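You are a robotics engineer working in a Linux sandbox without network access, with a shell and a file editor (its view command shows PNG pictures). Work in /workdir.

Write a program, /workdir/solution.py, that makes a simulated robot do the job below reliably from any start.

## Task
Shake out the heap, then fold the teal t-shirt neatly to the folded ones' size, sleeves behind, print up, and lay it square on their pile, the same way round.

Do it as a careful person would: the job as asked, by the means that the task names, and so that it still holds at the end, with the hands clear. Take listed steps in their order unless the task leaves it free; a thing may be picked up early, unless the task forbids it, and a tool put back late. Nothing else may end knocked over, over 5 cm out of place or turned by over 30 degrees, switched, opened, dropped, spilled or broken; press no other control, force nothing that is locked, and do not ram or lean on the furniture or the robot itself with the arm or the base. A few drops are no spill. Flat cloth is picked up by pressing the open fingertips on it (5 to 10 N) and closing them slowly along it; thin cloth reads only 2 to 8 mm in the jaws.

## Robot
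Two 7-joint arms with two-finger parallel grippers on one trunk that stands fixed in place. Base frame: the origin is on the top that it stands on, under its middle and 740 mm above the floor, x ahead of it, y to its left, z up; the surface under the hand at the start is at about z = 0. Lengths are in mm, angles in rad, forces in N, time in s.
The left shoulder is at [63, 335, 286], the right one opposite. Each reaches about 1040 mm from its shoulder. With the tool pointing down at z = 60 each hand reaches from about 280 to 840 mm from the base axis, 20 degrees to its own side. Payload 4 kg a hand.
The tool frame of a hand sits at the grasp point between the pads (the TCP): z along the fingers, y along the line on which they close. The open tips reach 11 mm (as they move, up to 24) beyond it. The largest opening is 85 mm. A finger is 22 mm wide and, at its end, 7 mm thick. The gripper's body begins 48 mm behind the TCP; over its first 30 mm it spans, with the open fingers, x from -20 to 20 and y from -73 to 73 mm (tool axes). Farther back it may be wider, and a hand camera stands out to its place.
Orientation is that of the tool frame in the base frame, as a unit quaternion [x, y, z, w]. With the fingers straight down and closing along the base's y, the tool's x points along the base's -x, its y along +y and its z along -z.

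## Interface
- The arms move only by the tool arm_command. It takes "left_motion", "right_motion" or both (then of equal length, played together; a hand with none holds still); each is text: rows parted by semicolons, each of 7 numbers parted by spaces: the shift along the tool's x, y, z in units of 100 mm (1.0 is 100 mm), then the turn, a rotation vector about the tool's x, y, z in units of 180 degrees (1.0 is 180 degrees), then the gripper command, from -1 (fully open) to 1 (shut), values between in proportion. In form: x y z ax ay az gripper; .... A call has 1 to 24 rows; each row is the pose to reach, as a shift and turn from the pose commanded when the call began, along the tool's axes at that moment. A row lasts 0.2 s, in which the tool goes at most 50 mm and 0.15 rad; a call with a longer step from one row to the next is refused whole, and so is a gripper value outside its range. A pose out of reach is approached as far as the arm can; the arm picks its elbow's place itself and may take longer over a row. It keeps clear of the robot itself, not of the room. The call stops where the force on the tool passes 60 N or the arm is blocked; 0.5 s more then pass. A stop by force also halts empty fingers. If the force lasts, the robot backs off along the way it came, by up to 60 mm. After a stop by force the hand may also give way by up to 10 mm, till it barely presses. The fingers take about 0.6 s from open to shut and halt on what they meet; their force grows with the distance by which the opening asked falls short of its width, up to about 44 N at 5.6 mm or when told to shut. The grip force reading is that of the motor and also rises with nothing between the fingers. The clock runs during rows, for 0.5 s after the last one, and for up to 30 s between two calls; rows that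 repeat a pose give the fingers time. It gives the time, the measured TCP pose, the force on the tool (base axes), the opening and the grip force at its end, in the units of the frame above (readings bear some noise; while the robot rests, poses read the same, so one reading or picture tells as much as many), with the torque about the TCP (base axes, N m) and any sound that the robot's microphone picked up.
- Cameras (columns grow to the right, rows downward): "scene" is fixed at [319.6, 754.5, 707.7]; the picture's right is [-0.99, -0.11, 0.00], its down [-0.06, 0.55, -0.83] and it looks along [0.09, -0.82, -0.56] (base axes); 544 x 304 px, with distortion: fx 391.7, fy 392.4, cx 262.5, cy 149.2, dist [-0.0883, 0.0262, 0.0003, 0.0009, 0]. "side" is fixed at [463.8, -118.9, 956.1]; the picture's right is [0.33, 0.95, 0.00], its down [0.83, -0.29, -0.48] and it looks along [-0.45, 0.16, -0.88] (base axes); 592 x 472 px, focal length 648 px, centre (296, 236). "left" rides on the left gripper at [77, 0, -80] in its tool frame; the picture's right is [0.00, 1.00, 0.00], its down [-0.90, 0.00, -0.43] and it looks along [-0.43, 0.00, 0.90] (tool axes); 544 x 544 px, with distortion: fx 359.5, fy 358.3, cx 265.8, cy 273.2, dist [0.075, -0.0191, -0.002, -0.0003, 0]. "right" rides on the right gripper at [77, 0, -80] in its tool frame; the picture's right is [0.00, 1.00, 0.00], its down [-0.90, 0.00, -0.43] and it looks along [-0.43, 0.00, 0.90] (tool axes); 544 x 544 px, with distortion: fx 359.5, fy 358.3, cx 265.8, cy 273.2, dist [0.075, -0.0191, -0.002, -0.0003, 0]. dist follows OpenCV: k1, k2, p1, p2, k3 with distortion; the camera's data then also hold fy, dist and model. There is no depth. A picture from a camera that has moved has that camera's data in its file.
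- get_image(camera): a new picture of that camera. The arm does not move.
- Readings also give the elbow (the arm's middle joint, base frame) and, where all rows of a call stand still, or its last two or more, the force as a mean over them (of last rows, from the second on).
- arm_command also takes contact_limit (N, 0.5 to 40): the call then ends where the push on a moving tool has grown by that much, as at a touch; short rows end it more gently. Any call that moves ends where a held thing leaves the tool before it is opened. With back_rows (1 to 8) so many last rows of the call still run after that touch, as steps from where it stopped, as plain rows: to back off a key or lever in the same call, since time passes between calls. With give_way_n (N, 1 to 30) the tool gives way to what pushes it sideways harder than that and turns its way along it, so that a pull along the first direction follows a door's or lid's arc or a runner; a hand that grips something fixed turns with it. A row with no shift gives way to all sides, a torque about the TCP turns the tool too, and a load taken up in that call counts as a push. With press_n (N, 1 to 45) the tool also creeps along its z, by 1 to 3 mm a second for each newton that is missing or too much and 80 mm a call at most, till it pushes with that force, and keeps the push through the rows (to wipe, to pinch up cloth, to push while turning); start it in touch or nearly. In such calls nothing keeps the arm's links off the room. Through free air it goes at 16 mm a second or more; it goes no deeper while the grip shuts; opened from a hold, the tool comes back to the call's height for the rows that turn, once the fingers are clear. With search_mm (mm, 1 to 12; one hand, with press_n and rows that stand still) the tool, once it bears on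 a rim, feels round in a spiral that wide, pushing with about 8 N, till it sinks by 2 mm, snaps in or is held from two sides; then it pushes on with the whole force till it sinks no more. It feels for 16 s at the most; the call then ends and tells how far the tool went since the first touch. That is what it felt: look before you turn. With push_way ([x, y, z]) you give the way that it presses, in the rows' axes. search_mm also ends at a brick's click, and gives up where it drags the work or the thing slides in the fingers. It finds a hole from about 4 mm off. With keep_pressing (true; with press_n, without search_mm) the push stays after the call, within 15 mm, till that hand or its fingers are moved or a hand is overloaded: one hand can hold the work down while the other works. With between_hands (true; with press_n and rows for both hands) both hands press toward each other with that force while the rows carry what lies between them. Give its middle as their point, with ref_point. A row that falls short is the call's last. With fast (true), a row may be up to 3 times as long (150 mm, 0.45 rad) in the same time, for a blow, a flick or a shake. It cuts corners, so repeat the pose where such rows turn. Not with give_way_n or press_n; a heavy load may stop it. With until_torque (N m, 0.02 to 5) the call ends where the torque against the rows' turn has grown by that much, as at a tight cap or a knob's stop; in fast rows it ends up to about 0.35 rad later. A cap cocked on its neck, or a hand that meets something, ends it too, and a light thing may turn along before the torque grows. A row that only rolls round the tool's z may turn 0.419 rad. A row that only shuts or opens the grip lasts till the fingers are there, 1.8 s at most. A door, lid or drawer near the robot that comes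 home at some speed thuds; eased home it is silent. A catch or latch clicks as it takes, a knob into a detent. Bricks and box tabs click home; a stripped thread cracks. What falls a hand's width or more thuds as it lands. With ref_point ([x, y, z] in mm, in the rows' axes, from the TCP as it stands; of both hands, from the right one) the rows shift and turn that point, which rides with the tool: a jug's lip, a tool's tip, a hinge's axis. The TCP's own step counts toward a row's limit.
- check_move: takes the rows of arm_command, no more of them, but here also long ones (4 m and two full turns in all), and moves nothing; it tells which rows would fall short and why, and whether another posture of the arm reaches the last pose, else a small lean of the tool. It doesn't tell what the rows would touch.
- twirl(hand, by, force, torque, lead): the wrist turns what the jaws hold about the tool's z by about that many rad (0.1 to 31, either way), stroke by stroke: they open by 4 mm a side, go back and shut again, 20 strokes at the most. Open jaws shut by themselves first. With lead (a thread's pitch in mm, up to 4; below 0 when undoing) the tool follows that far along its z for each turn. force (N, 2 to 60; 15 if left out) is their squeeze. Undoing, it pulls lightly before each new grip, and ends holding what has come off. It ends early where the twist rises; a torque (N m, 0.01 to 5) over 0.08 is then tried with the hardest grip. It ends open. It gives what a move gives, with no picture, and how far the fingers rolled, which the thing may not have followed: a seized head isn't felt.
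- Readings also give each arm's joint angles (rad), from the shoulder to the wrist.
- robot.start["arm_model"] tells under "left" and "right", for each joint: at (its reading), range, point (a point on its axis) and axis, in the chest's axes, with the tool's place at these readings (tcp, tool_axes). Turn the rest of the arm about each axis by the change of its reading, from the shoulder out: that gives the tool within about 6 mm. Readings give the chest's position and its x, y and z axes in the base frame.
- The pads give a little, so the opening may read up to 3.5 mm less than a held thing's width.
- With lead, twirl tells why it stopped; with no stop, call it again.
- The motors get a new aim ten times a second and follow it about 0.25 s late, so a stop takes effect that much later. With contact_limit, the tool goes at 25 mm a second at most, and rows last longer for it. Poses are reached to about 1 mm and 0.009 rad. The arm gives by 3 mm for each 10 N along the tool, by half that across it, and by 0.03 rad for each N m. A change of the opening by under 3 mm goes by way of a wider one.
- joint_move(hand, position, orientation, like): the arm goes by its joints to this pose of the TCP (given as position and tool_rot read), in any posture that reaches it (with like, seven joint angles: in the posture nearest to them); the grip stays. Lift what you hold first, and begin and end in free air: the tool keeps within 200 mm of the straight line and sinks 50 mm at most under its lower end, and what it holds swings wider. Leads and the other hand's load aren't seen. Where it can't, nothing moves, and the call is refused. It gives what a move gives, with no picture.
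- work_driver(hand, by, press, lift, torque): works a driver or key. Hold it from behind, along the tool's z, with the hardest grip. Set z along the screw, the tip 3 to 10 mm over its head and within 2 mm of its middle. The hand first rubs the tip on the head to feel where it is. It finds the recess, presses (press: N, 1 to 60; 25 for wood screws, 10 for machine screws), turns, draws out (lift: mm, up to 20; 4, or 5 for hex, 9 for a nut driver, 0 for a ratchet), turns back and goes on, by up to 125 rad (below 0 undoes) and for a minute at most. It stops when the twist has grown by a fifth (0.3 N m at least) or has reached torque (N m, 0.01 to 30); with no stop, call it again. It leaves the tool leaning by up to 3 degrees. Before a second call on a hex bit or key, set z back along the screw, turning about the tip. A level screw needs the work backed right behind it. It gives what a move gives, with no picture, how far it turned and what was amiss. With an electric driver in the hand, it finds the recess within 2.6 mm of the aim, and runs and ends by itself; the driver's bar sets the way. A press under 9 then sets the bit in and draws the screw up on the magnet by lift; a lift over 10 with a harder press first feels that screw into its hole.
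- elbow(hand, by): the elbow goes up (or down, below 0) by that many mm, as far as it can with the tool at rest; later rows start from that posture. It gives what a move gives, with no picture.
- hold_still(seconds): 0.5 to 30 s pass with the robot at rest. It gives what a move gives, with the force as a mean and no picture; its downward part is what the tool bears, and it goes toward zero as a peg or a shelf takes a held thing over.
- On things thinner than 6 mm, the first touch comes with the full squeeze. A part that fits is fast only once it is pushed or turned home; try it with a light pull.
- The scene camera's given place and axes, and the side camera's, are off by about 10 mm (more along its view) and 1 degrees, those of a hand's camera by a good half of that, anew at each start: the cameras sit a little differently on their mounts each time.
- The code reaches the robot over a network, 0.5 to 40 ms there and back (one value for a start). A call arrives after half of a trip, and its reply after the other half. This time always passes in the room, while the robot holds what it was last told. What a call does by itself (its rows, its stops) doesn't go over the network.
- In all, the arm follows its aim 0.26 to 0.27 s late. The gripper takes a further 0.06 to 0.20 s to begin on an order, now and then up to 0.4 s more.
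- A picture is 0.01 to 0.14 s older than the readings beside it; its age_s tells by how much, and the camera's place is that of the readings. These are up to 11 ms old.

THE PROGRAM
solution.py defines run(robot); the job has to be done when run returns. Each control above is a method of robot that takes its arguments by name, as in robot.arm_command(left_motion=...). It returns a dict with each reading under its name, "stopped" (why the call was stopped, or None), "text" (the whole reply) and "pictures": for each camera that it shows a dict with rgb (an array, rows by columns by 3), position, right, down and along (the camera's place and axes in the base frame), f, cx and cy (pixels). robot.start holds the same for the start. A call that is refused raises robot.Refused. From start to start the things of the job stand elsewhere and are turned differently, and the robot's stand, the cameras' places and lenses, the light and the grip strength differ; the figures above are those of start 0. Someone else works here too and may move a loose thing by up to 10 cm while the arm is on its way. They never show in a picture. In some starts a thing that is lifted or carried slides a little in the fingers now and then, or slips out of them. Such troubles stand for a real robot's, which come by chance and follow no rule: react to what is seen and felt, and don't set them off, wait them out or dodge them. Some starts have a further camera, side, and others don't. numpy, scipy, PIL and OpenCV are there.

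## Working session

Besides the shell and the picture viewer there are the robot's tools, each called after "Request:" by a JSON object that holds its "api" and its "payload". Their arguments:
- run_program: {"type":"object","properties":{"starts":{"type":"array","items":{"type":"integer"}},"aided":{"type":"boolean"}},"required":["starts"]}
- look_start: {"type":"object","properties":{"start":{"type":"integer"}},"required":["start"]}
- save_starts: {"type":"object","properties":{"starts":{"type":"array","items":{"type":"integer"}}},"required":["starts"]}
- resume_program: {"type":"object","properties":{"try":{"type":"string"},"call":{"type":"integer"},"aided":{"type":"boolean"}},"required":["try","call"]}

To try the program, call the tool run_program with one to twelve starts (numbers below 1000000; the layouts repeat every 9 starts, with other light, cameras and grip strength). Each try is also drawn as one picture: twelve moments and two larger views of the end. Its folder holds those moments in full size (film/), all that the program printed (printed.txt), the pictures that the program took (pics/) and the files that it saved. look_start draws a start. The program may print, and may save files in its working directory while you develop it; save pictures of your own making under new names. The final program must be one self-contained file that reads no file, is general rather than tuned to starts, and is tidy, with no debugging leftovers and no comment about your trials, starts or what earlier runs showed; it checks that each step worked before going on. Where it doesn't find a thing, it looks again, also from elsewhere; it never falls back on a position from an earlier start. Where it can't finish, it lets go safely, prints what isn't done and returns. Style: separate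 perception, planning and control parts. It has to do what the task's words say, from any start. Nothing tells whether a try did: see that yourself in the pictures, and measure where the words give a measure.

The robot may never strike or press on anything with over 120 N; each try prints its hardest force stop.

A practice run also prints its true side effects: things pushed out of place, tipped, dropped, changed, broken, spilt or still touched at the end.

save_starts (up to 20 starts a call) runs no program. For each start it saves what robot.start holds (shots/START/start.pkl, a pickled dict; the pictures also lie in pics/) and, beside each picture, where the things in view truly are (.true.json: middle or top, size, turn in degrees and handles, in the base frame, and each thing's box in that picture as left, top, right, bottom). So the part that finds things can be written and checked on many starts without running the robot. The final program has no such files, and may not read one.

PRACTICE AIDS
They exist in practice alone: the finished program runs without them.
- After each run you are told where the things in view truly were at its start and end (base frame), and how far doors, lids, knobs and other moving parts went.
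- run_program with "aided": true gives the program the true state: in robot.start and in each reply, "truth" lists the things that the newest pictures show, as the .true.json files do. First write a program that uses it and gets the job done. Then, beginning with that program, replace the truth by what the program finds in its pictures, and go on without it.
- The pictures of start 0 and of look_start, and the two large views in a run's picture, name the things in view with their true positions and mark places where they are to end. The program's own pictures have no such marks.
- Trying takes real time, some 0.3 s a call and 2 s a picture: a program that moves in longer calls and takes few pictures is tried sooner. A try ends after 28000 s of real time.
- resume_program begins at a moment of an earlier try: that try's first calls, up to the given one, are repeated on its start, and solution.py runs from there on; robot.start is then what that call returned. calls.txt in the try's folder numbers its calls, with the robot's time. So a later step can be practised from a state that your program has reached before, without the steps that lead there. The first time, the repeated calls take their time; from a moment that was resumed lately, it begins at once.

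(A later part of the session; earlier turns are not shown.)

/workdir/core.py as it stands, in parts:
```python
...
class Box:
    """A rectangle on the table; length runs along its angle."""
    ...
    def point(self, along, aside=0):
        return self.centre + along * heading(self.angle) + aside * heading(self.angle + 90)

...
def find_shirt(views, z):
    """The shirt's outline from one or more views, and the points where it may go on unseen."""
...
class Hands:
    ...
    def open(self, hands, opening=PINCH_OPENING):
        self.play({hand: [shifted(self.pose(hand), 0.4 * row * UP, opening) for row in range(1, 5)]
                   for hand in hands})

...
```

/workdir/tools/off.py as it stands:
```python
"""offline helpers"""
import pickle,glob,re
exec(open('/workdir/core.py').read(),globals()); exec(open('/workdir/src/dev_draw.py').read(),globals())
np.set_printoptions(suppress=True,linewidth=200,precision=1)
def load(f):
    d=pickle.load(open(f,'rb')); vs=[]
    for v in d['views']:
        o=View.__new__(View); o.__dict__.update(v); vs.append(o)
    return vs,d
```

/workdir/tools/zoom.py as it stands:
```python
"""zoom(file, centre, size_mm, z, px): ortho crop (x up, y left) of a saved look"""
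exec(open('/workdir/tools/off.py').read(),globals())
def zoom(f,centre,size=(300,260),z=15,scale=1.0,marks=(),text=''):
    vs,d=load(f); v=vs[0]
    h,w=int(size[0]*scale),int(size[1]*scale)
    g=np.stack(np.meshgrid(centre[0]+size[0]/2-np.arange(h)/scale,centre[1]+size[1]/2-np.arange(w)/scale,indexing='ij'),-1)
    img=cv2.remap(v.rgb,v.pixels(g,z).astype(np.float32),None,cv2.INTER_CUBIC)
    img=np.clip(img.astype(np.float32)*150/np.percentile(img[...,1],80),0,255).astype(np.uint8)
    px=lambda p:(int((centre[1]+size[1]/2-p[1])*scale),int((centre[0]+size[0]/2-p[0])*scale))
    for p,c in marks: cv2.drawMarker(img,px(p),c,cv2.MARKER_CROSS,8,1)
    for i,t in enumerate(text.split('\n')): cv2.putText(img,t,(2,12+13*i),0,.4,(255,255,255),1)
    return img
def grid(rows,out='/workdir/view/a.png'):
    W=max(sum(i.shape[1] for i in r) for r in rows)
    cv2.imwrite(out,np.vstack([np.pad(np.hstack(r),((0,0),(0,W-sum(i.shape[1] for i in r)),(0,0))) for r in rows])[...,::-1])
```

Request:
{"api": "run_program", "payload": {"starts": [30,31,32,33,34,35,36,37,38,39,40,41], "aided": true}}

```text
start 30: the program ran to its end; ended at 436 s after 199 calls; force stops 0; side effects: none; picture: runs/029_start30/film.png
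truly, at the start (base frame, mm): teal t-shirt middle [186.0, 28.0, 32.0], its own corners (two of the hem, then the upper outer ends) [[190.0, -51.0, 1.0], [181.0, 21.0, 1.0], [284.0, 77.0, 1.0], [109.0, -27.0, 1.0]], the middle of its top edge [208.0, 112.0, 5.0], 20% lying open; shirt basket middle [342.0, -280.0, 25.0], turned 168.0 degrees
truly, at the end (base frame, mm): teal t-shirt middle [368.0, 215.0, 28.0], its own corners (two of the hem, then the upper outer ends) [[405.0, 162.0, 60.0], [416.0, 149.0, 3.0], [400.0, 241.0, 2.0], [333.0, 146.0, 3.0]], the middle of its top edge [328.0, 310.0, 3.0], 19% lying open; folded yellow t-shirt middle [128.0, 533.0, 31.0], turned -70.0 degrees

start 31: the program ran to its end; ended at 545 s after 244 calls; force stops 0; side effects: none; picture: runs/029_start31/film.png
truly, at the start (base frame, mm): teal t-shirt middle [186.0, 28.0, 32.0], its own corners (two of the hem, then the upper outer ends) [[190.0, -51.0, 1.0], [181.0, 21.0, 1.0], [284.0, 77.0, 1.0], [109.0, -27.0, 1.0]], the middle of its top edge [208.0, 112.0, 5.0], 20% lying open; shirt basket middle [344.0, -294.0, 25.0], turned 173.0 degrees
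truly, at the end (base frame, mm): teal t-shirt middle [146.0, 522.0, 55.0], its own corners (two of the hem, then the upper outer ends) [[201.0, 561.0, 51.0], [235.0, 529.0, 48.0], [187.0, 524.0, 49.0], [93.0, 526.0, 50.0]], the middle of its top edge [231.0, 577.0, 41.0], 26% lying open; shirt basket middle [344.0, -294.0, 25.0], turned 173.0 degrees; folded yellow t-shirt middle [119.0, 516.0, 31.0], turned -77.0 degrees; folded pink t-shirt middle [135.0, 529.0, 10.0], turned -78.0 degrees

start 32: the program ran to its end; ended at 569 s after 253 calls; force stops 0; side effects: none; picture: runs/029_start32/film.png
truly, at the start (base frame, mm): teal t-shirt middle [186.0, 28.0, 32.0], its own corners (two of the hem, then the upper outer ends) [[190.0, -51.0, 1.0], [181.0, 21.0, 1.0], [284.0, 78.0, 1.0], [109.0, -27.0, 1.0]], the middle of its top edge [208.0, 112.0, 5.0], 20% lying open; shirt basket middle [379.0, -313.0, 25.0], turned -176.0 degrees
truly, at the end (base frame, mm): teal t-shirt middle [112.0, 522.0, 55.0], its own corners (two of the hem, then the upper outer ends) [[171.0, 575.0, 54.0], [204.0, 515.0, 52.0], [121.0, 501.0, 57.0], [88.0, 617.0, 43.0]], the middle of its top edge [223.0, 555.0, 39.0], 27% lying open; shirt basket middle [379.0, -313.0, 25.0], turned -176.0 degrees; folded yellow t-shirt middle [111.0, 514.0, 31.0], turned -78.0 degrees; folded pink t-shirt middle [115.0, 525.0, 10.0], turned -80.0 degrees

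start 33: the program ran to its end; ended at 429 s after 246 calls; force stops 0; side effects: none; picture: runs/029_start33/film.png
truly, at the start (base frame, mm): teal t-shirt middle [204.0, 22.0, 32.0], its own corners (two of the hem, then the upper outer ends) [[200.0, 101.0, 1.0], [209.0, 29.0, 1.0], [106.0, -27.0, 1.0], [281.0, 77.0, 1.0]], the middle of its top edge [182.0, -62.0, 5.0], 20% lying open; shirt basket middle [338.0, -310.0, 25.0], turned 179.0 degrees
truly, at the end (base frame, mm): teal t-shirt middle [161.0, 521.0, 54.0], its own corners (two of the hem, then the upper outer ends) [[239.0, 547.0, 43.0], [242.0, 489.0, 52.0], [195.0, 460.0, 58.0], [172.0, 559.0, 50.0]], the middle of its top edge [251.0, 550.0, 16.0], 25% lying open; folded yellow t-shirt middle [111.0, 520.0, 31.0], turned -81.0 degrees; folded pink t-shirt middle [144.0, 537.0, 10.0], turned -80.0 degrees; shirt basket middle [338.0, -310.0, 25.0], turned 179.0 degrees

start 34: the program ran to its end; ended at 426 s after 188 calls; force stops 0; side effects: none; picture: runs/029_start34/film.png
truly, at the start (base frame, mm): teal t-shirt middle [186.0, 28.0, 32.0], its own corners (two of the hem, then the upper outer ends) [[190.0, -51.0, 1.0], [181.0, 21.0, 1.0], [284.0, 77.0, 1.0], [109.0, -27.0, 1.0]], the middle of its top edge [208.0, 112.0, 5.0], 20% lying open; shirt basket middle [374.0, -313.0, 25.0], turned -177.0 degrees
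truly, at the end (base frame, mm): teal t-shirt middle [521.0, 225.0, 8.0], its own corners (two of the hem, then the upper outer ends) [[606.0, -36.0, 7.0], [530.0, 158.0, 11.0], [626.0, 342.0, 6.0], [311.0, 120.0, 1.0]], the middle of its top edge [419.0, 360.0, 2.0], 61% lying open; shirt basket middle [374.0, -313.0, 25.0], turned -177.0 degrees

start 35: the program ran to its end; ended at 353 s after 160 calls; force stops 0; side effects: none; picture: runs/029_start35/film.png
truly, at the start (base frame, mm): teal t-shirt middle [204.0, 22.0, 32.0], its own corners (two of the hem, then the upper outer ends) [[200.0, 101.0, 1.0], [209.0, 29.0, 1.0], [106.0, -27.0, 1.0], [281.0, 77.0, 1.0]], the middle of its top edge [182.0, -62.0, 5.0], 20% lying open; shirt basket middle [337.0, -283.0, 25.0], turned 173.0 degrees
truly, at the end (base frame, mm): teal t-shirt middle [146.0, 528.0, 56.0], its own corners (two of the hem, then the upper outer ends) [[213.0, 563.0, 48.0], [231.0, 493.0, 54.0], [162.0, 505.0, 57.0], [167.0, 569.0, 60.0]], the middle of its top edge [258.0, 532.0, 44.0], 26% lying open; shirt basket middle [337.0, -283.0, 25.0], turned 173.0 degrees; folded yellow t-shirt middle [129.0, 535.0, 31.0], turned -82.0 degrees; folded pink t-shirt middle [145.0, 548.0, 10.0], turned -84.0 degrees

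start 36: the program ran to its end; ended at 343 s after 159 calls; force stops 0; side effects: none; picture: runs/029_start36/film.png
truly, at the start (base frame, mm): teal t-shirt middle [204.0, 22.0, 32.0], its own corners (two of the hem, then the upper outer ends) [[200.0, 101.0, 1.0], [209.0, 29.0, 1.0], [106.0, -27.0, 1.0], [281.0, 77.0, 1.0]], the middle of its top edge [182.0, -62.0, 5.0], 20% lying open; shirt basket middle [361.0, -305.0, 25.0], turned 178.0 degrees
truly, at the end (base frame, mm): teal t-shirt middle [161.0, 536.0, 56.0], its own corners (two of the hem, then the upper outer ends) [[213.0, 602.0, 51.0], [262.0, 498.0, 59.0], [150.0, 444.0, 55.0], [238.0, 554.0, 49.0]], the middle of its top edge [271.0, 566.0, 34.0], 26% lying open; shirt basket middle [361.0, -305.0, 25.0], turned 178.0 degrees; folded yellow t-shirt middle [146.0, 522.0, 31.0], turned -72.0 degrees; folded pink t-shirt middle [169.0, 539.0, 10.0], turned -73.0 degrees

start 37: the program ran to its end; ended at 427 s after 197 calls; force stops 0; side effects: none; picture: runs/029_start37/film.png
truly, at the start (base frame, mm): teal t-shirt middle [204.0, 22.0, 32.0], its own corners (two of the hem, then the upper outer ends) [[200.0, 101.0, 1.0], [209.0, 29.0, 1.0], [106.0, -27.0, 1.0], [281.0, 77.0, 1.0]], the middle of its top edge [182.0, -62.0, 5.0], 20% lying open; shirt basket middle [394.0, -295.0, 25.0], turned -169.0 degrees
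truly, at the end (base frame, mm): teal t-shirt middle [489.0, 213.0, 5.0], its own corners (two of the hem, then the upper outer ends) [[320.0, 25.0, 13.0], [613.0, -34.0, 2.0], [479.0, 280.0, 5.0], [303.0, 357.0, 7.0]], the middle of its top edge [557.0, 407.0, 2.0], 76% lying open; shirt basket middle [394.0, -295.0, 25.0], turned -169.0 degrees

start 38: the program ran to its end; ended at 378 s after 169 calls; force stops 0; side effects: none; picture: runs/029_start38/film.png
truly, at the start (base frame, mm): teal t-shirt middle [204.0, 22.0, 32.0], its own corners (two of the hem, then the upper outer ends) [[200.0, 101.0, 1.0], [209.0, 29.0, 1.0], [106.0, -27.0, 1.0], [281.0, 77.0, 1.0]], the middle of its top edge [182.0, -62.0, 5.0], 20% lying open; shirt basket middle [372.0, -285.0, 25.0], turned 166.0 degrees
truly, at the end (base frame, mm): teal t-shirt middle [177.0, 524.0, 56.0], its own corners (two of the hem, then the upper outer ends) [[248.0, 597.0, 51.0], [252.0, 487.0, 55.0], [242.0, 525.0, 48.0], [142.0, 529.0, 62.0]], the middle of its top edge [252.0, 608.0, 56.0], 26% lying open; shirt basket middle [372.0, -285.0, 25.0], turned 166.0 degrees; folded yellow t-shirt middle [140.0, 517.0, 31.0], turned -69.0 degrees; folded pink t-shirt middle [168.0, 529.0, 10.0], turned -68.0 degrees

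start 39: the program ran to its end; ended at 437 s after 206 calls; force stops 0; side effects: none; picture: runs/029_start39/film.png
truly, at the start (base frame, mm): teal t-shirt middle [186.0, 28.0, 32.0], its own corners (two of the hem, then the upper outer ends) [[190.0, -51.0, 1.0], [181.0, 21.0, 1.0], [284.0, 77.0, 1.0], [109.0, -27.0, 1.0]], the middle of its top edge [208.0, 112.0, 5.0], 20% lying open; shirt basket middle [342.0, -280.0, 25.0], turned 168.0 degrees
truly, at the end (base frame, mm): teal t-shirt middle [360.0, 127.0, 15.0], its own corners (two of the hem, then the upper outer ends) [[425.0, 146.0, 12.0], [401.0, 105.0, 10.0], [387.0, 71.0, 11.0], [352.0, 188.0, 14.0]], the middle of its top edge [500.0, 122.0, 3.0], 33% lying open; shirt basket middle [342.0, -280.0, 25.0], turned 168.0 degrees

start 40: the program ran to its end; ended at 312 s after 143 calls; force stops 0; side effects: none; picture: runs/029_start40/film.png
truly, at the start (base frame, mm): teal t-shirt middle [186.0, 28.0, 32.0], its own corners (two of the hem, then the upper outer ends) [[190.0, -51.0, 1.0], [181.0, 21.0, 1.0], [284.0, 78.0, 1.0], [109.0, -27.0, 1.0]], the middle of its top edge [208.0, 112.0, 5.0], 20% lying open; shirt basket middle [344.0, -294.0, 25.0], turned 173.0 degrees
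truly, at the end (base frame, mm): teal t-shirt middle [133.0, 521.0, 54.0], its own corners (two of the hem, then the upper outer ends) [[208.0, 580.0, 56.0], [220.0, 513.0, 52.0], [148.0, 536.0, 52.0], [154.0, 484.0, 61.0]], the middle of its top edge [246.0, 563.0, 43.0], 28% lying open; shirt basket middle [344.0, -294.0, 25.0], turned 173.0 degrees; folded yellow t-shirt middle [142.0, 522.0, 31.0], turned -75.0 degrees; folded pink t-shirt middle [142.0, 531.0, 10.0], turned -77.0 degrees

start 41: the program ran to its end; ended at 36 s after 33 calls; force stops 0; side effects: none; picture: runs/029_start41/film.png
truly, at the start (base frame, mm): teal t-shirt middle [186.0, 28.0, 32.0], its own corners (two of the hem, then the upper outer ends) [[190.0, -51.0, 1.0], [181.0, 21.0, 1.0], [284.0, 77.0, 1.0], [109.0, -27.0, 1.0]], the middle of its top edge [208.0, 112.0, 5.0], 20% lying open; shirt basket middle [379.0, -313.0, 25.0], turned -176.0 degrees
truly, at the end (base frame, mm): teal t-shirt middle [186.0, 28.0, 32.0], its own corners (two of the hem, then the upper outer ends) [[190.0, -51.0, 1.0], [181.0, 21.0, 1.0], [284.0, 77.0, 1.0], [109.0, -27.0, 1.0]], the middle of its top edge [208.0, 112.0, 5.0], 20% lying open; shirt basket middle [379.0, -313.0, 25.0], turned -176.0 degrees
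Not done: the teal t-shirt does not lie folded on the pile; the pile was not found
```

```bash
cd /workdir; cat tools/sheet.py; cat tools/z.py; cat runs/029_start41/log.txt | cut -c1-260; for d in runs/029_start*; do echo == $d; grep "TROUBLE\|CHECK\|CRASH\|CAPPED\|ELBOW\|FLAT\|neat\|MOVED" $d/log.txt | cut -c1-170; done
```

```text
"""sheet.py RUN [width] [first] [count]: one row of state pictures per start"""
import sys,glob
from PIL import Image, ImageDraw
pat=sys.argv[1]; w=int(sys.argv[2]) if len(sys.argv)>2 else 220; a=int(sys.argv[3]) if len(sys.argv)>3 else 0; n=int(sys.argv[4]) if len(sys.argv)>4 else 9
dirs=[d for p in pat.split(',') for d in sorted(glob.glob(f'/workdir/runs/{p}*'))]
rows=[(d,sorted(glob.glob(d+'/s*.jpg'))[a:][:n]) for d in dirs]; h=w*370//470
M=Image.new('RGB',(w*max(len(r) for _,r in rows),h*len(rows)))
for i,(d,r) in enumerate(rows):
    for k,f in enumerate(r): M.paste(Image.open(f).resize((w,h),Image.LANCZOS),(k*w,i*h))
    ImageDraw.Draw(M).text((2,i*h),d.split('/')[-1],fill=(255,255,0))
M.save('/workdir/view/a.png')
"""z.py RUN... : zoomed crops of all looks of these runs"""
import sys
exec(open('/workdir/tools/zoom.py').read())
rows=[]
for p in sys.argv[1:]:
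    for r in sorted(glob.glob('/workdir/runs/'+p+'*')):
        for f in sorted(glob.glob(r+'/s*.pkl')):
            vs,d=load(f); o,_=find_shirt(vs,d['z']); t=d['truth']
            c=o.centre if o.span<400 else (o.points[:,0].min()+110,o.centre[1])
            rows.append(zoom(f,c,(300,260),d['z'],1.2,[(q,(255,0,0)) for q in t['own_corners'][:2]]+[(q,(0,0,255)) for q in t['own_corners'][2:]] if t else [],f[14:-4]+(' top %d'%t['top_z'] if t else '')))
grid([rows[i:i+6] for i in range(0,len(rows),6)])
   4   posture left [293.2, 497.5, 595.4] [32.7, 332.5, 703.6]  
   9   posture right [218.0, -335.6, 674.6] [166.4, -232.6, 681.7]  
  44 TROUBLE the pile was not found
  44   open ('l', [270, -19, 395, -180, -15, 0], 85.3) ('r', [440, -105, 280, -180, 0, 0], 29.9)
  46 END 36.2 {'name': 'teal t-shirt', 'centre': [186.0, 28.0, 32.0], 'corners': [[86.0, -43.0, 4.0], [135.0, -73.0, 4.0], [303.0, 76.0, 8.0], [230.0, 126.0, 2.0]], 'top_z': 111.0, 'own_corners': [[190.0, -51.0, 1.0], [181.0, 21.0, 1.0], [284.0, 77.0, 1.0], [1
== runs/029_start30
 163 TROUBLE stopped in row 19 (left hand): the held thing left the tool; the commanded pose is now the measured one
2609 FLAT [623.2, 132.2] -176.5 313.8
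2745 TROUBLE an edge of the shirt is not in its place
2854 TROUBLE the cloth slipped out of the jaws
2884 CAPPED
== runs/029_start31
 892 TROUBLE the cloth slipped out of the jaws
2940 FLAT [625.7, 124.9] 174.7 315.7
3129   neat True fill 0.98 stray 2 flower None off [161.1, -439.6] 157.2
3241   neat True fill 0.95 stray 3 flower [1.5, 2.7] off [119.4, -430.6] -23.1
3478 MOVED folded yellow t-shirt [143.0, 522.0, 31.0] [119.0, 516.0, 31.0]
3478 MOVED folded pink t-shirt [142.0, 531.0, 10.0] [135.0, 529.0, 10.0]
3478   neat True fill 0.93 stray 2 flower [-0.6, 5.4] off [11.3, 1.9] 2.6
== runs/029_start32
1971 FLAT [629.6, 133.9] 174.0 314.7
1971 TROUBLE an edge of the shirt is not in its place
1976 FLAT [629.2, 134.4] 175.2 315.6
2125 TROUBLE a side did not stay folded in
2753 FLAT [618.1, 112.5] 173.2 316.7
2935   neat True fill 0.97 stray 2 flower None off [186.2, -448.1] 156.4
3071   neat True fill 0.93 stray 8 flower [18.0, -9.5] off [121.7, -448.6] -24.5
3324 MOVED folded yellow t-shirt [117.0, 516.0, 31.0] [111.0, 514.0, 31.0]
3325   neat True fill 0.97 stray 10 flower [13.6, -2.6] off [5.3, 4.6] 3.8
== runs/029_start33
1161 FLAT [620.6, 117.8] -176.7 310.2
1520   neat True fill 0.98 stray 3 flower None off [131.7, -483.4] 164.4
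1696 TROUBLE a pinch caught no cloth
1701   neat True fill 0.98 stray 4 flower None off [126.7, -481.0] 164.2
1885   neat True fill 0.96 stray 2 flower [12.9, 1.3] off [100.2, -476.1] -14.6
2312 MOVED folded yellow t-shirt [156.0, 531.0, 31.0] [111.0, 520.0, 31.0]
2312 MOVED folded pink t-shirt [154.0, 540.0, 10.0] [144.0, 537.0, 10.0]
2312   neat True fill 0.95 stray 5 flower [27.1, 7.6] off [6.4, -8.3] 0.2
2312   neat False fill 0.98 stray 14 flower [36.4, 4.3] off [1.2, -7.4] -91.1
2312 TROUBLE the shirt is not folded neatly
2358 TROUBLE a pinch caught no cloth
2414 TROUBLE a pinch caught no cloth
2466 TROUBLE a pinch caught no cloth
2466 TROUBLE the cloth could not be pinched
2504 TROUBLE a pinch caught no cloth
2561 TROUBLE a pinch caught no cloth
2561 CAPPED
== runs/029_start34
1831 FLAT [610.5, 125.3] -178.7 315.5
2206   neat True fill 0.99 stray 1 flower None off [181.1, -431.3] 170.9
2387   neat False fill 0.99 stray 20 flower [9.0, -2.8] off [162.1, -424.6] -6.7
2387   neat False fill 0.91 stray 9 flower [45.3, -0.3] off [161.3, -417.8] -93.9
2387 TROUBLE the shirt is not folded neatly
3024 CAPPED
== runs/029_start35
1516 FLAT [613.2, 112.9] 179.9 312.6
1895   neat True fill 0.98 stray 3 flower None off [172.5, -461.0] 163.7
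2098   neat True fill 0.95 stray 3 flower [13.2, 8.2] off [141.2, -457.3] -14.3
2457 MOVED folded yellow t-shirt [151.0, 541.0, 31.0] [129.0, 535.0, 31.0]
2457 MOVED folded pink t-shirt [150.0, 550.0, 10.0] [145.0, 548.0, 10.0]
2458   neat True fill 0.97 stray 5 flower [6.6, 12.0] off [0.9, -9.1] -2.7
== runs/029_start36
1418 FLAT [610.2, 111.6] 179.0 320.5
1857   neat True fill 0.95 stray 4 flower None off [73.0, -474.6] 150.4
2048   neat True fill 0.92 stray 9 flower [8.4, 20.4] off [44.8, -467.4] -31.8
2422 MOVED folded yellow t-shirt [174.0, 535.0, 31.0] [146.0, 522.0, 31.0]
2422   neat True fill 0.97 stray 6 flower [6.6, 7.8] off [1.0, 6.5] 1.7
== runs/029_start37
2072 TROUBLE a pinch caught no cloth
2261 FLAT [613.6, 127.9] 177.5 321.1
2508   neat True fill 0.98 stray 4 flower None off [124.3, -421.7] 164.8
2514 TROUBLE the shoulder edge is out of reach
2756 CAPPED
== runs/029_start38
1046   CHECK left hand would fall short: row 1 (row 1: the arm would meet the other arm; short by 52.0 mm and 0.07 rad; another posture of the arm reaches the last pose)
1434 TROUBLE a pinch caught no cloth
1773 FLAT [617.0, 120.9] -179.0 313.6
2103   neat True fill 0.97 stray 1 flower None off [8.8, -480.1] 153.0
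2234   neat True fill 0.95 stray 2 flower [14.4, 23.1] off [-28.0, -464.4] -28.3
2790 MOVED folded yellow t-shirt [185.0, 536.0, 31.0] [140.0, 517.0, 31.0]
2790 MOVED folded pink t-shirt [181.0, 534.0, 10.0] [168.0, 529.0, 10.0]
2790   neat True fill 0.94 stray 7 flower [11.0, 23.0] off [-5.3, -5.5] -3.8
== runs/029_start39
1024 FLAT [610.4, 116.9] 179.8 318.2
1395   neat True fill 0.98 stray 2 flower None off [110.9, -485.8] 154.7
1404 TROUBLE the shoulder edge is out of reach
2317 FLAT [628.1, 135.3] -177.1 305.1
2537   neat True fill 0.99 stray 7 flower None off [125.6, -483.6] 160.6
2693   neat False fill 0.92 stray 7 flower [-5.9, -27.1] off [87.8, -460.1] -19.5
2693   neat False fill 0.88 stray 5 flower [41.1, -13.7] off [84.8, -458.2] -104.0
2693 TROUBLE the shirt is not folded neatly
2695 CAPPED
== runs/029_start40
1376 FLAT [622.3, 119.6] -179.4 315.4
1774   neat True fill 0.99 stray 2 flower None off [141.5, -465.6] 161.5
1959   neat True fill 0.96 stray 1 flower [9.1, 2.5] off [106.4, -455.5] -19.8
2353   neat True fill 0.97 stray 1 flower [4.6, 1.4] off [3.9, 2.7] 0.5
== runs/029_start41
  44 TROUBLE the pile was not found
```

```bash
cd /workdir && grep -H MOVED runs/027*/log.txt; cat tools/zoom.py; python3 tools/sheet.py 029 200 0 10; cp view/a.png view/b.png; python3 tools/sheet.py 029 200 10 10
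```

```text
runs/027_start18/log.txt:3814 MOVED folded yellow t-shirt [174.0, 535.0, 31.0] [166.0, 532.0, 31.0]
runs/027_start24/log.txt:4220 MOVED folded yellow t-shirt [156.0, 531.0, 31.0] [152.0, 529.0, 31.0]
runs/027_start26/log.txt:4151 MOVED shirt basket [337.0, -283.0, 25.0] [345.0, -284.0, 25.0]
"""zoom(file, centre, size_mm, z, px): ortho crop (x up, y left) of a saved look"""
exec(open('/workdir/tools/off.py').read(),globals())
def zoom(f,centre,size=(300,260),z=15,scale=1.0,marks=(),text=''):
    vs,d=load(f); v=vs[0]
    h,w=int(size[0]*scale),int(size[1]*scale)
    g=np.stack(np.meshgrid(centre[0]+size[0]/2-np.arange(h)/scale,centre[1]+size[1]/2-np.arange(w)/scale,indexing='ij'),-1)
    img=cv2.remap(v.rgb,v.pixels(g,z).astype(np.float32),None,cv2.INTER_CUBIC)
    img=np.clip(img.astype(np.float32)*150/np.percentile(img[...,1],80),0,255).astype(np.uint8)
    px=lambda p:(int((centre[1]+size[1]/2-p[1])*scale),int((centre[0]+size[0]/2-p[0])*scale))
    for p,c in marks: cv2.drawMarker(img,px(p),c,cv2.MARKER_CROSS,8,1)
    for i,t in enumerate(text.split('\n')): cv2.putText(img,t,(2,12+13*i),0,.4,(255,255,255),1)
    return img
def grid(rows,out='/workdir/view/a.png'):
    W=max(sum(i.shape[1] for i in r) for r in rows)
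    cv2.imwrite(out,np.vstack([np.pad(np.hstack(r),((0,0),(0,W-sum(i.shape[1] for i in r)),(0,0))) for r in rows])[...,::-1])
```

View /workdir/view/b.png

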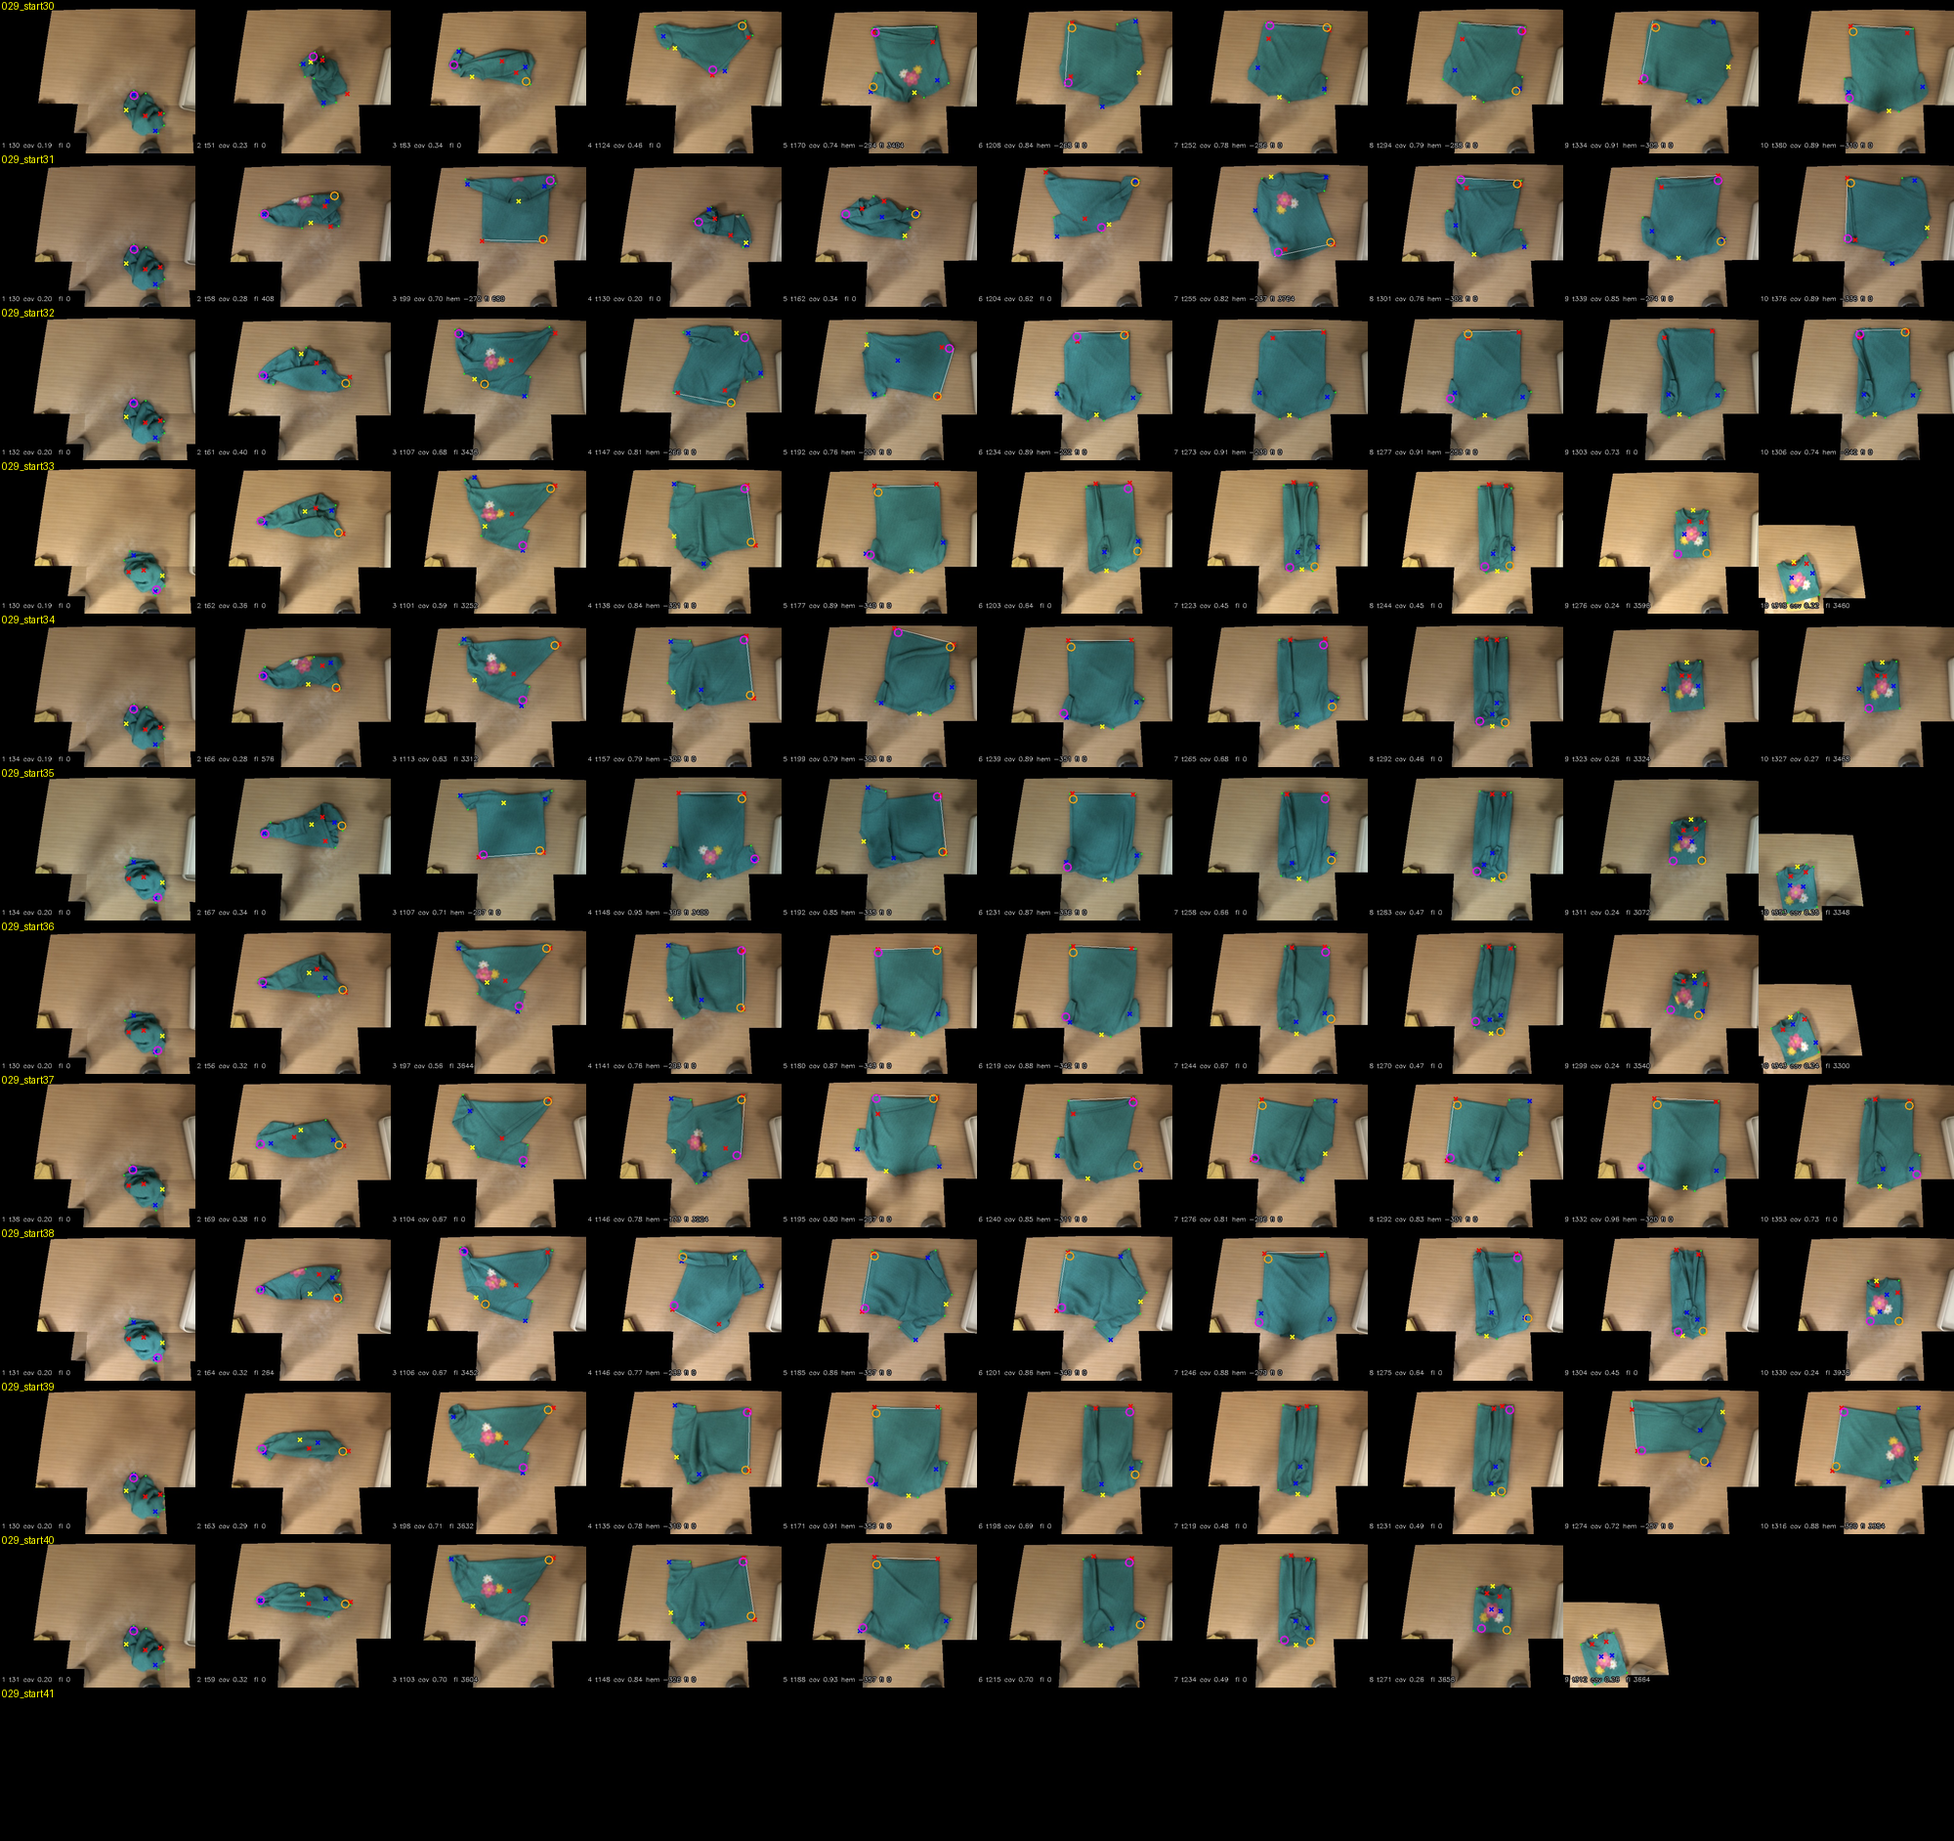

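View /workdir/runs/029_start38/film.png

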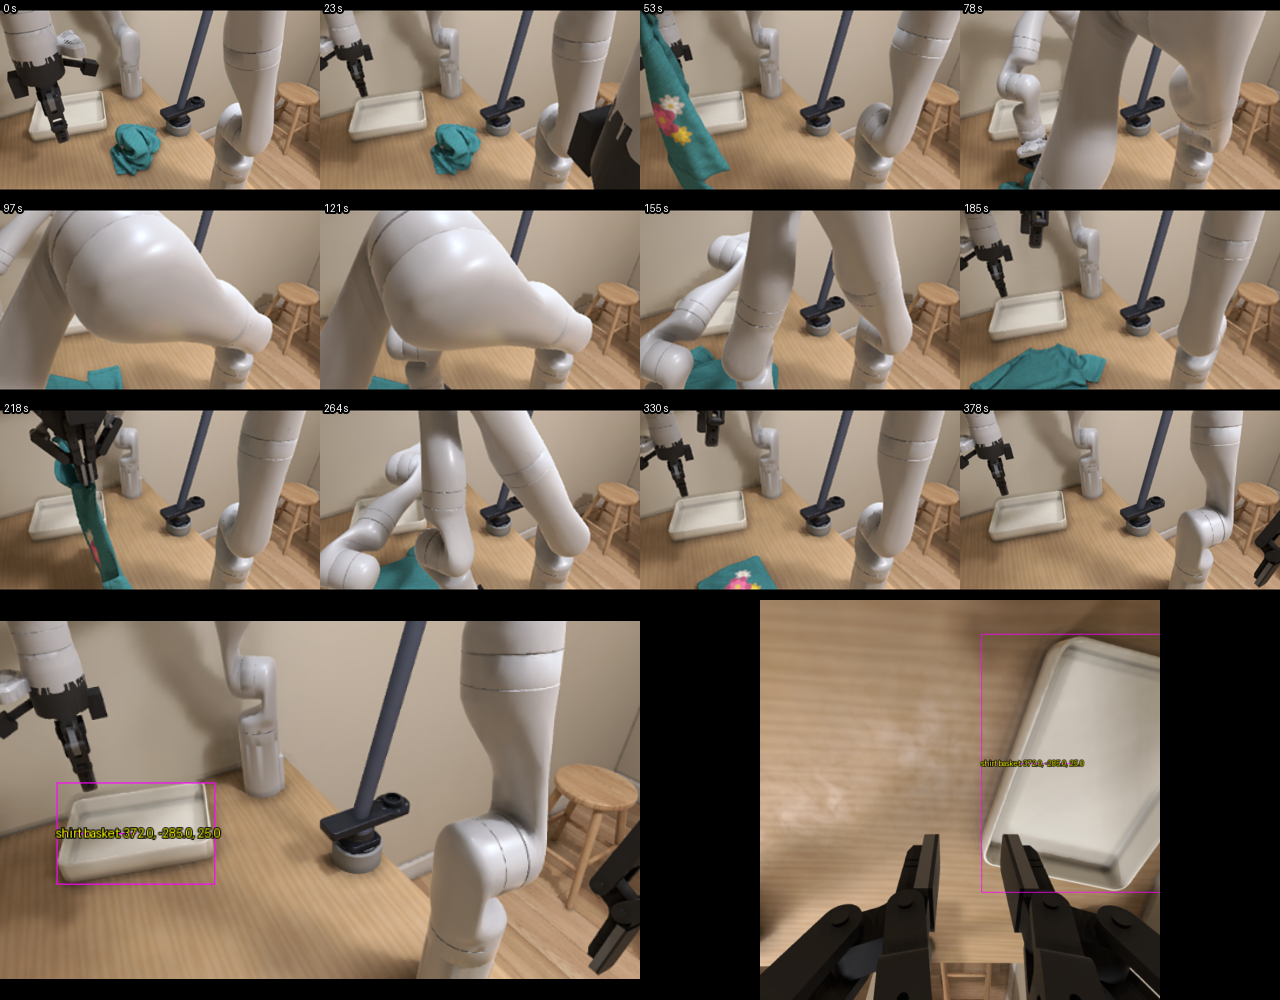

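```bash
cd /workdir && cat > tools/ends.py <<'E'
"""ends.py RUN: strip, package and final looks"""
import sys
exec(open('/workdir/tools/zoom.py').read())
rows=[]
for p in sys.argv[1:]:
    for r in sorted(glob.glob('/workdir/runs/'+p+'*')):
        for f in sorted(glob.glob(r+'/s*.pkl')):
            d=pickle.load(open(f,'rb'))
            if d['z']<12: continue
            vs,d=load(f); o,_=find_shirt(vs,d['z']); t=d['truth']; pile=Box(**d['pile'])
            m=[(q,(255,0,0)) for q in t['own_corners'][:2]]+[(q,(0,0,255)) for q in t['own_corners'][2:]] if t else []
            if d['z']>30: m+=[(pile.point(a*pile.length/2,b*pile.width/2),(255,255,255)) for a in (1,-1) for b in (1,-1)]
            rows.append(zoom(f,o.centre,(320,280),d['z'],1.1,m,f[23:-4]+(' top %d'%t['top_z'] if t else '')))
grid([rows[i:i+6] for i in range(0,len(rows),6)])
E
python3 tools/ends.py 029; for s in 33 38 40 31; do echo $s; grep -A8 "neat True.*flower \[" runs/029_start$s/log.txt | grep "pinch\|open\|play\|box" | head -5| cut -c1-200; done
```

```text
33
2020  pinch 10s ('l', [286, 163, 32, -89, 0, 10], 5.2, 4.6) ('r', [290, 33, 32, -88, 0, -10], 6.2, 4.6)
2204   open ('r', [114, 435, 76, -74, 42, -24], 3.3)
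2277   open ('l', [48, 565, 82, -74, 0, 0], 2.6)
2312   box [163.5, 523.4] 16.5 202.3 168.8
2312   box [158.3, 522.9] -74.7 171.7 192.1
38
2401  pinch 13s ('l', [290, 182, 31, -89, 0, 10], 4.7, 38.5) ('r', [288, 52, 33, -90, 0, -10], 5.7, 19.5)
2715   open ('r', [146, 427, 80, -61, 32, -19], 4.3)
2767   open ('l', [65, 552, 83, -61, -6, 11], 3.4)
2790   box [179.2, 527.2] 24.8 206.9 186.0
2790 END 378.0 {'name': 'teal t-shirt', 'centre': [177.0, 524.0, 56.0], 'corners': [[55.0, 556.0, 54.0], [130.0, 411.0, 52.0], [303.0, 506.0, 45.0], [227.0, 653.0, 40.0]], 'top_z': 82.0, 'own_corners'
40
2118  pinch 10s ('l', [282, 169, 33, -92, 0, 10], 6.8, 8.7) ('r', [275, 57, 33, -92, -1, -18], 6.7, 10.0)
2254   open ('r', [115, 430, 78, -73, 41, -24], 3.4)
2325   open ('l', [32, 541, 83, -73, -4, 11], 3.2)
2353   box [142.4, 525.0] 17.8 221.5 180.0
2353 END 312.1 {'name': 'teal t-shirt', 'centre': [133.0, 521.0, 54.0], 'corners': [[16.0, 578.0, 53.0], [73.0, 408.0, 46.0], [270.0, 479.0, 54.0], [208.0, 636.0, 59.0]], 'top_z': 73.0, 'own_corners':
31
3347  pinch 10s ('l', [290, 204, 34, -95, 1, 10], 7.4, 10.1) ('r', [283, 88, 32, -95, -1, -18], 1.6, 28.8)
3424   open ('r', [116, 428, 75, -73, 41, -24], 1.6)
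3459   open ('l', [36, 539, 79, -72, -4, 11], 3.6)
3478   box [151.4, 526.0] 20.2 214.8 185.7
3478 END 545.1 {'name': 'teal t-shirt', 'centre': [146.0, 522.0, 55.0], 'corners': [[26.0, 562.0, 54.0], [92.0, 413.0, 53.0], [279.0, 486.0, 57.0], [205.0, 635.0, 63.0]], 'top_z': 81.0, 'own_corners':
```

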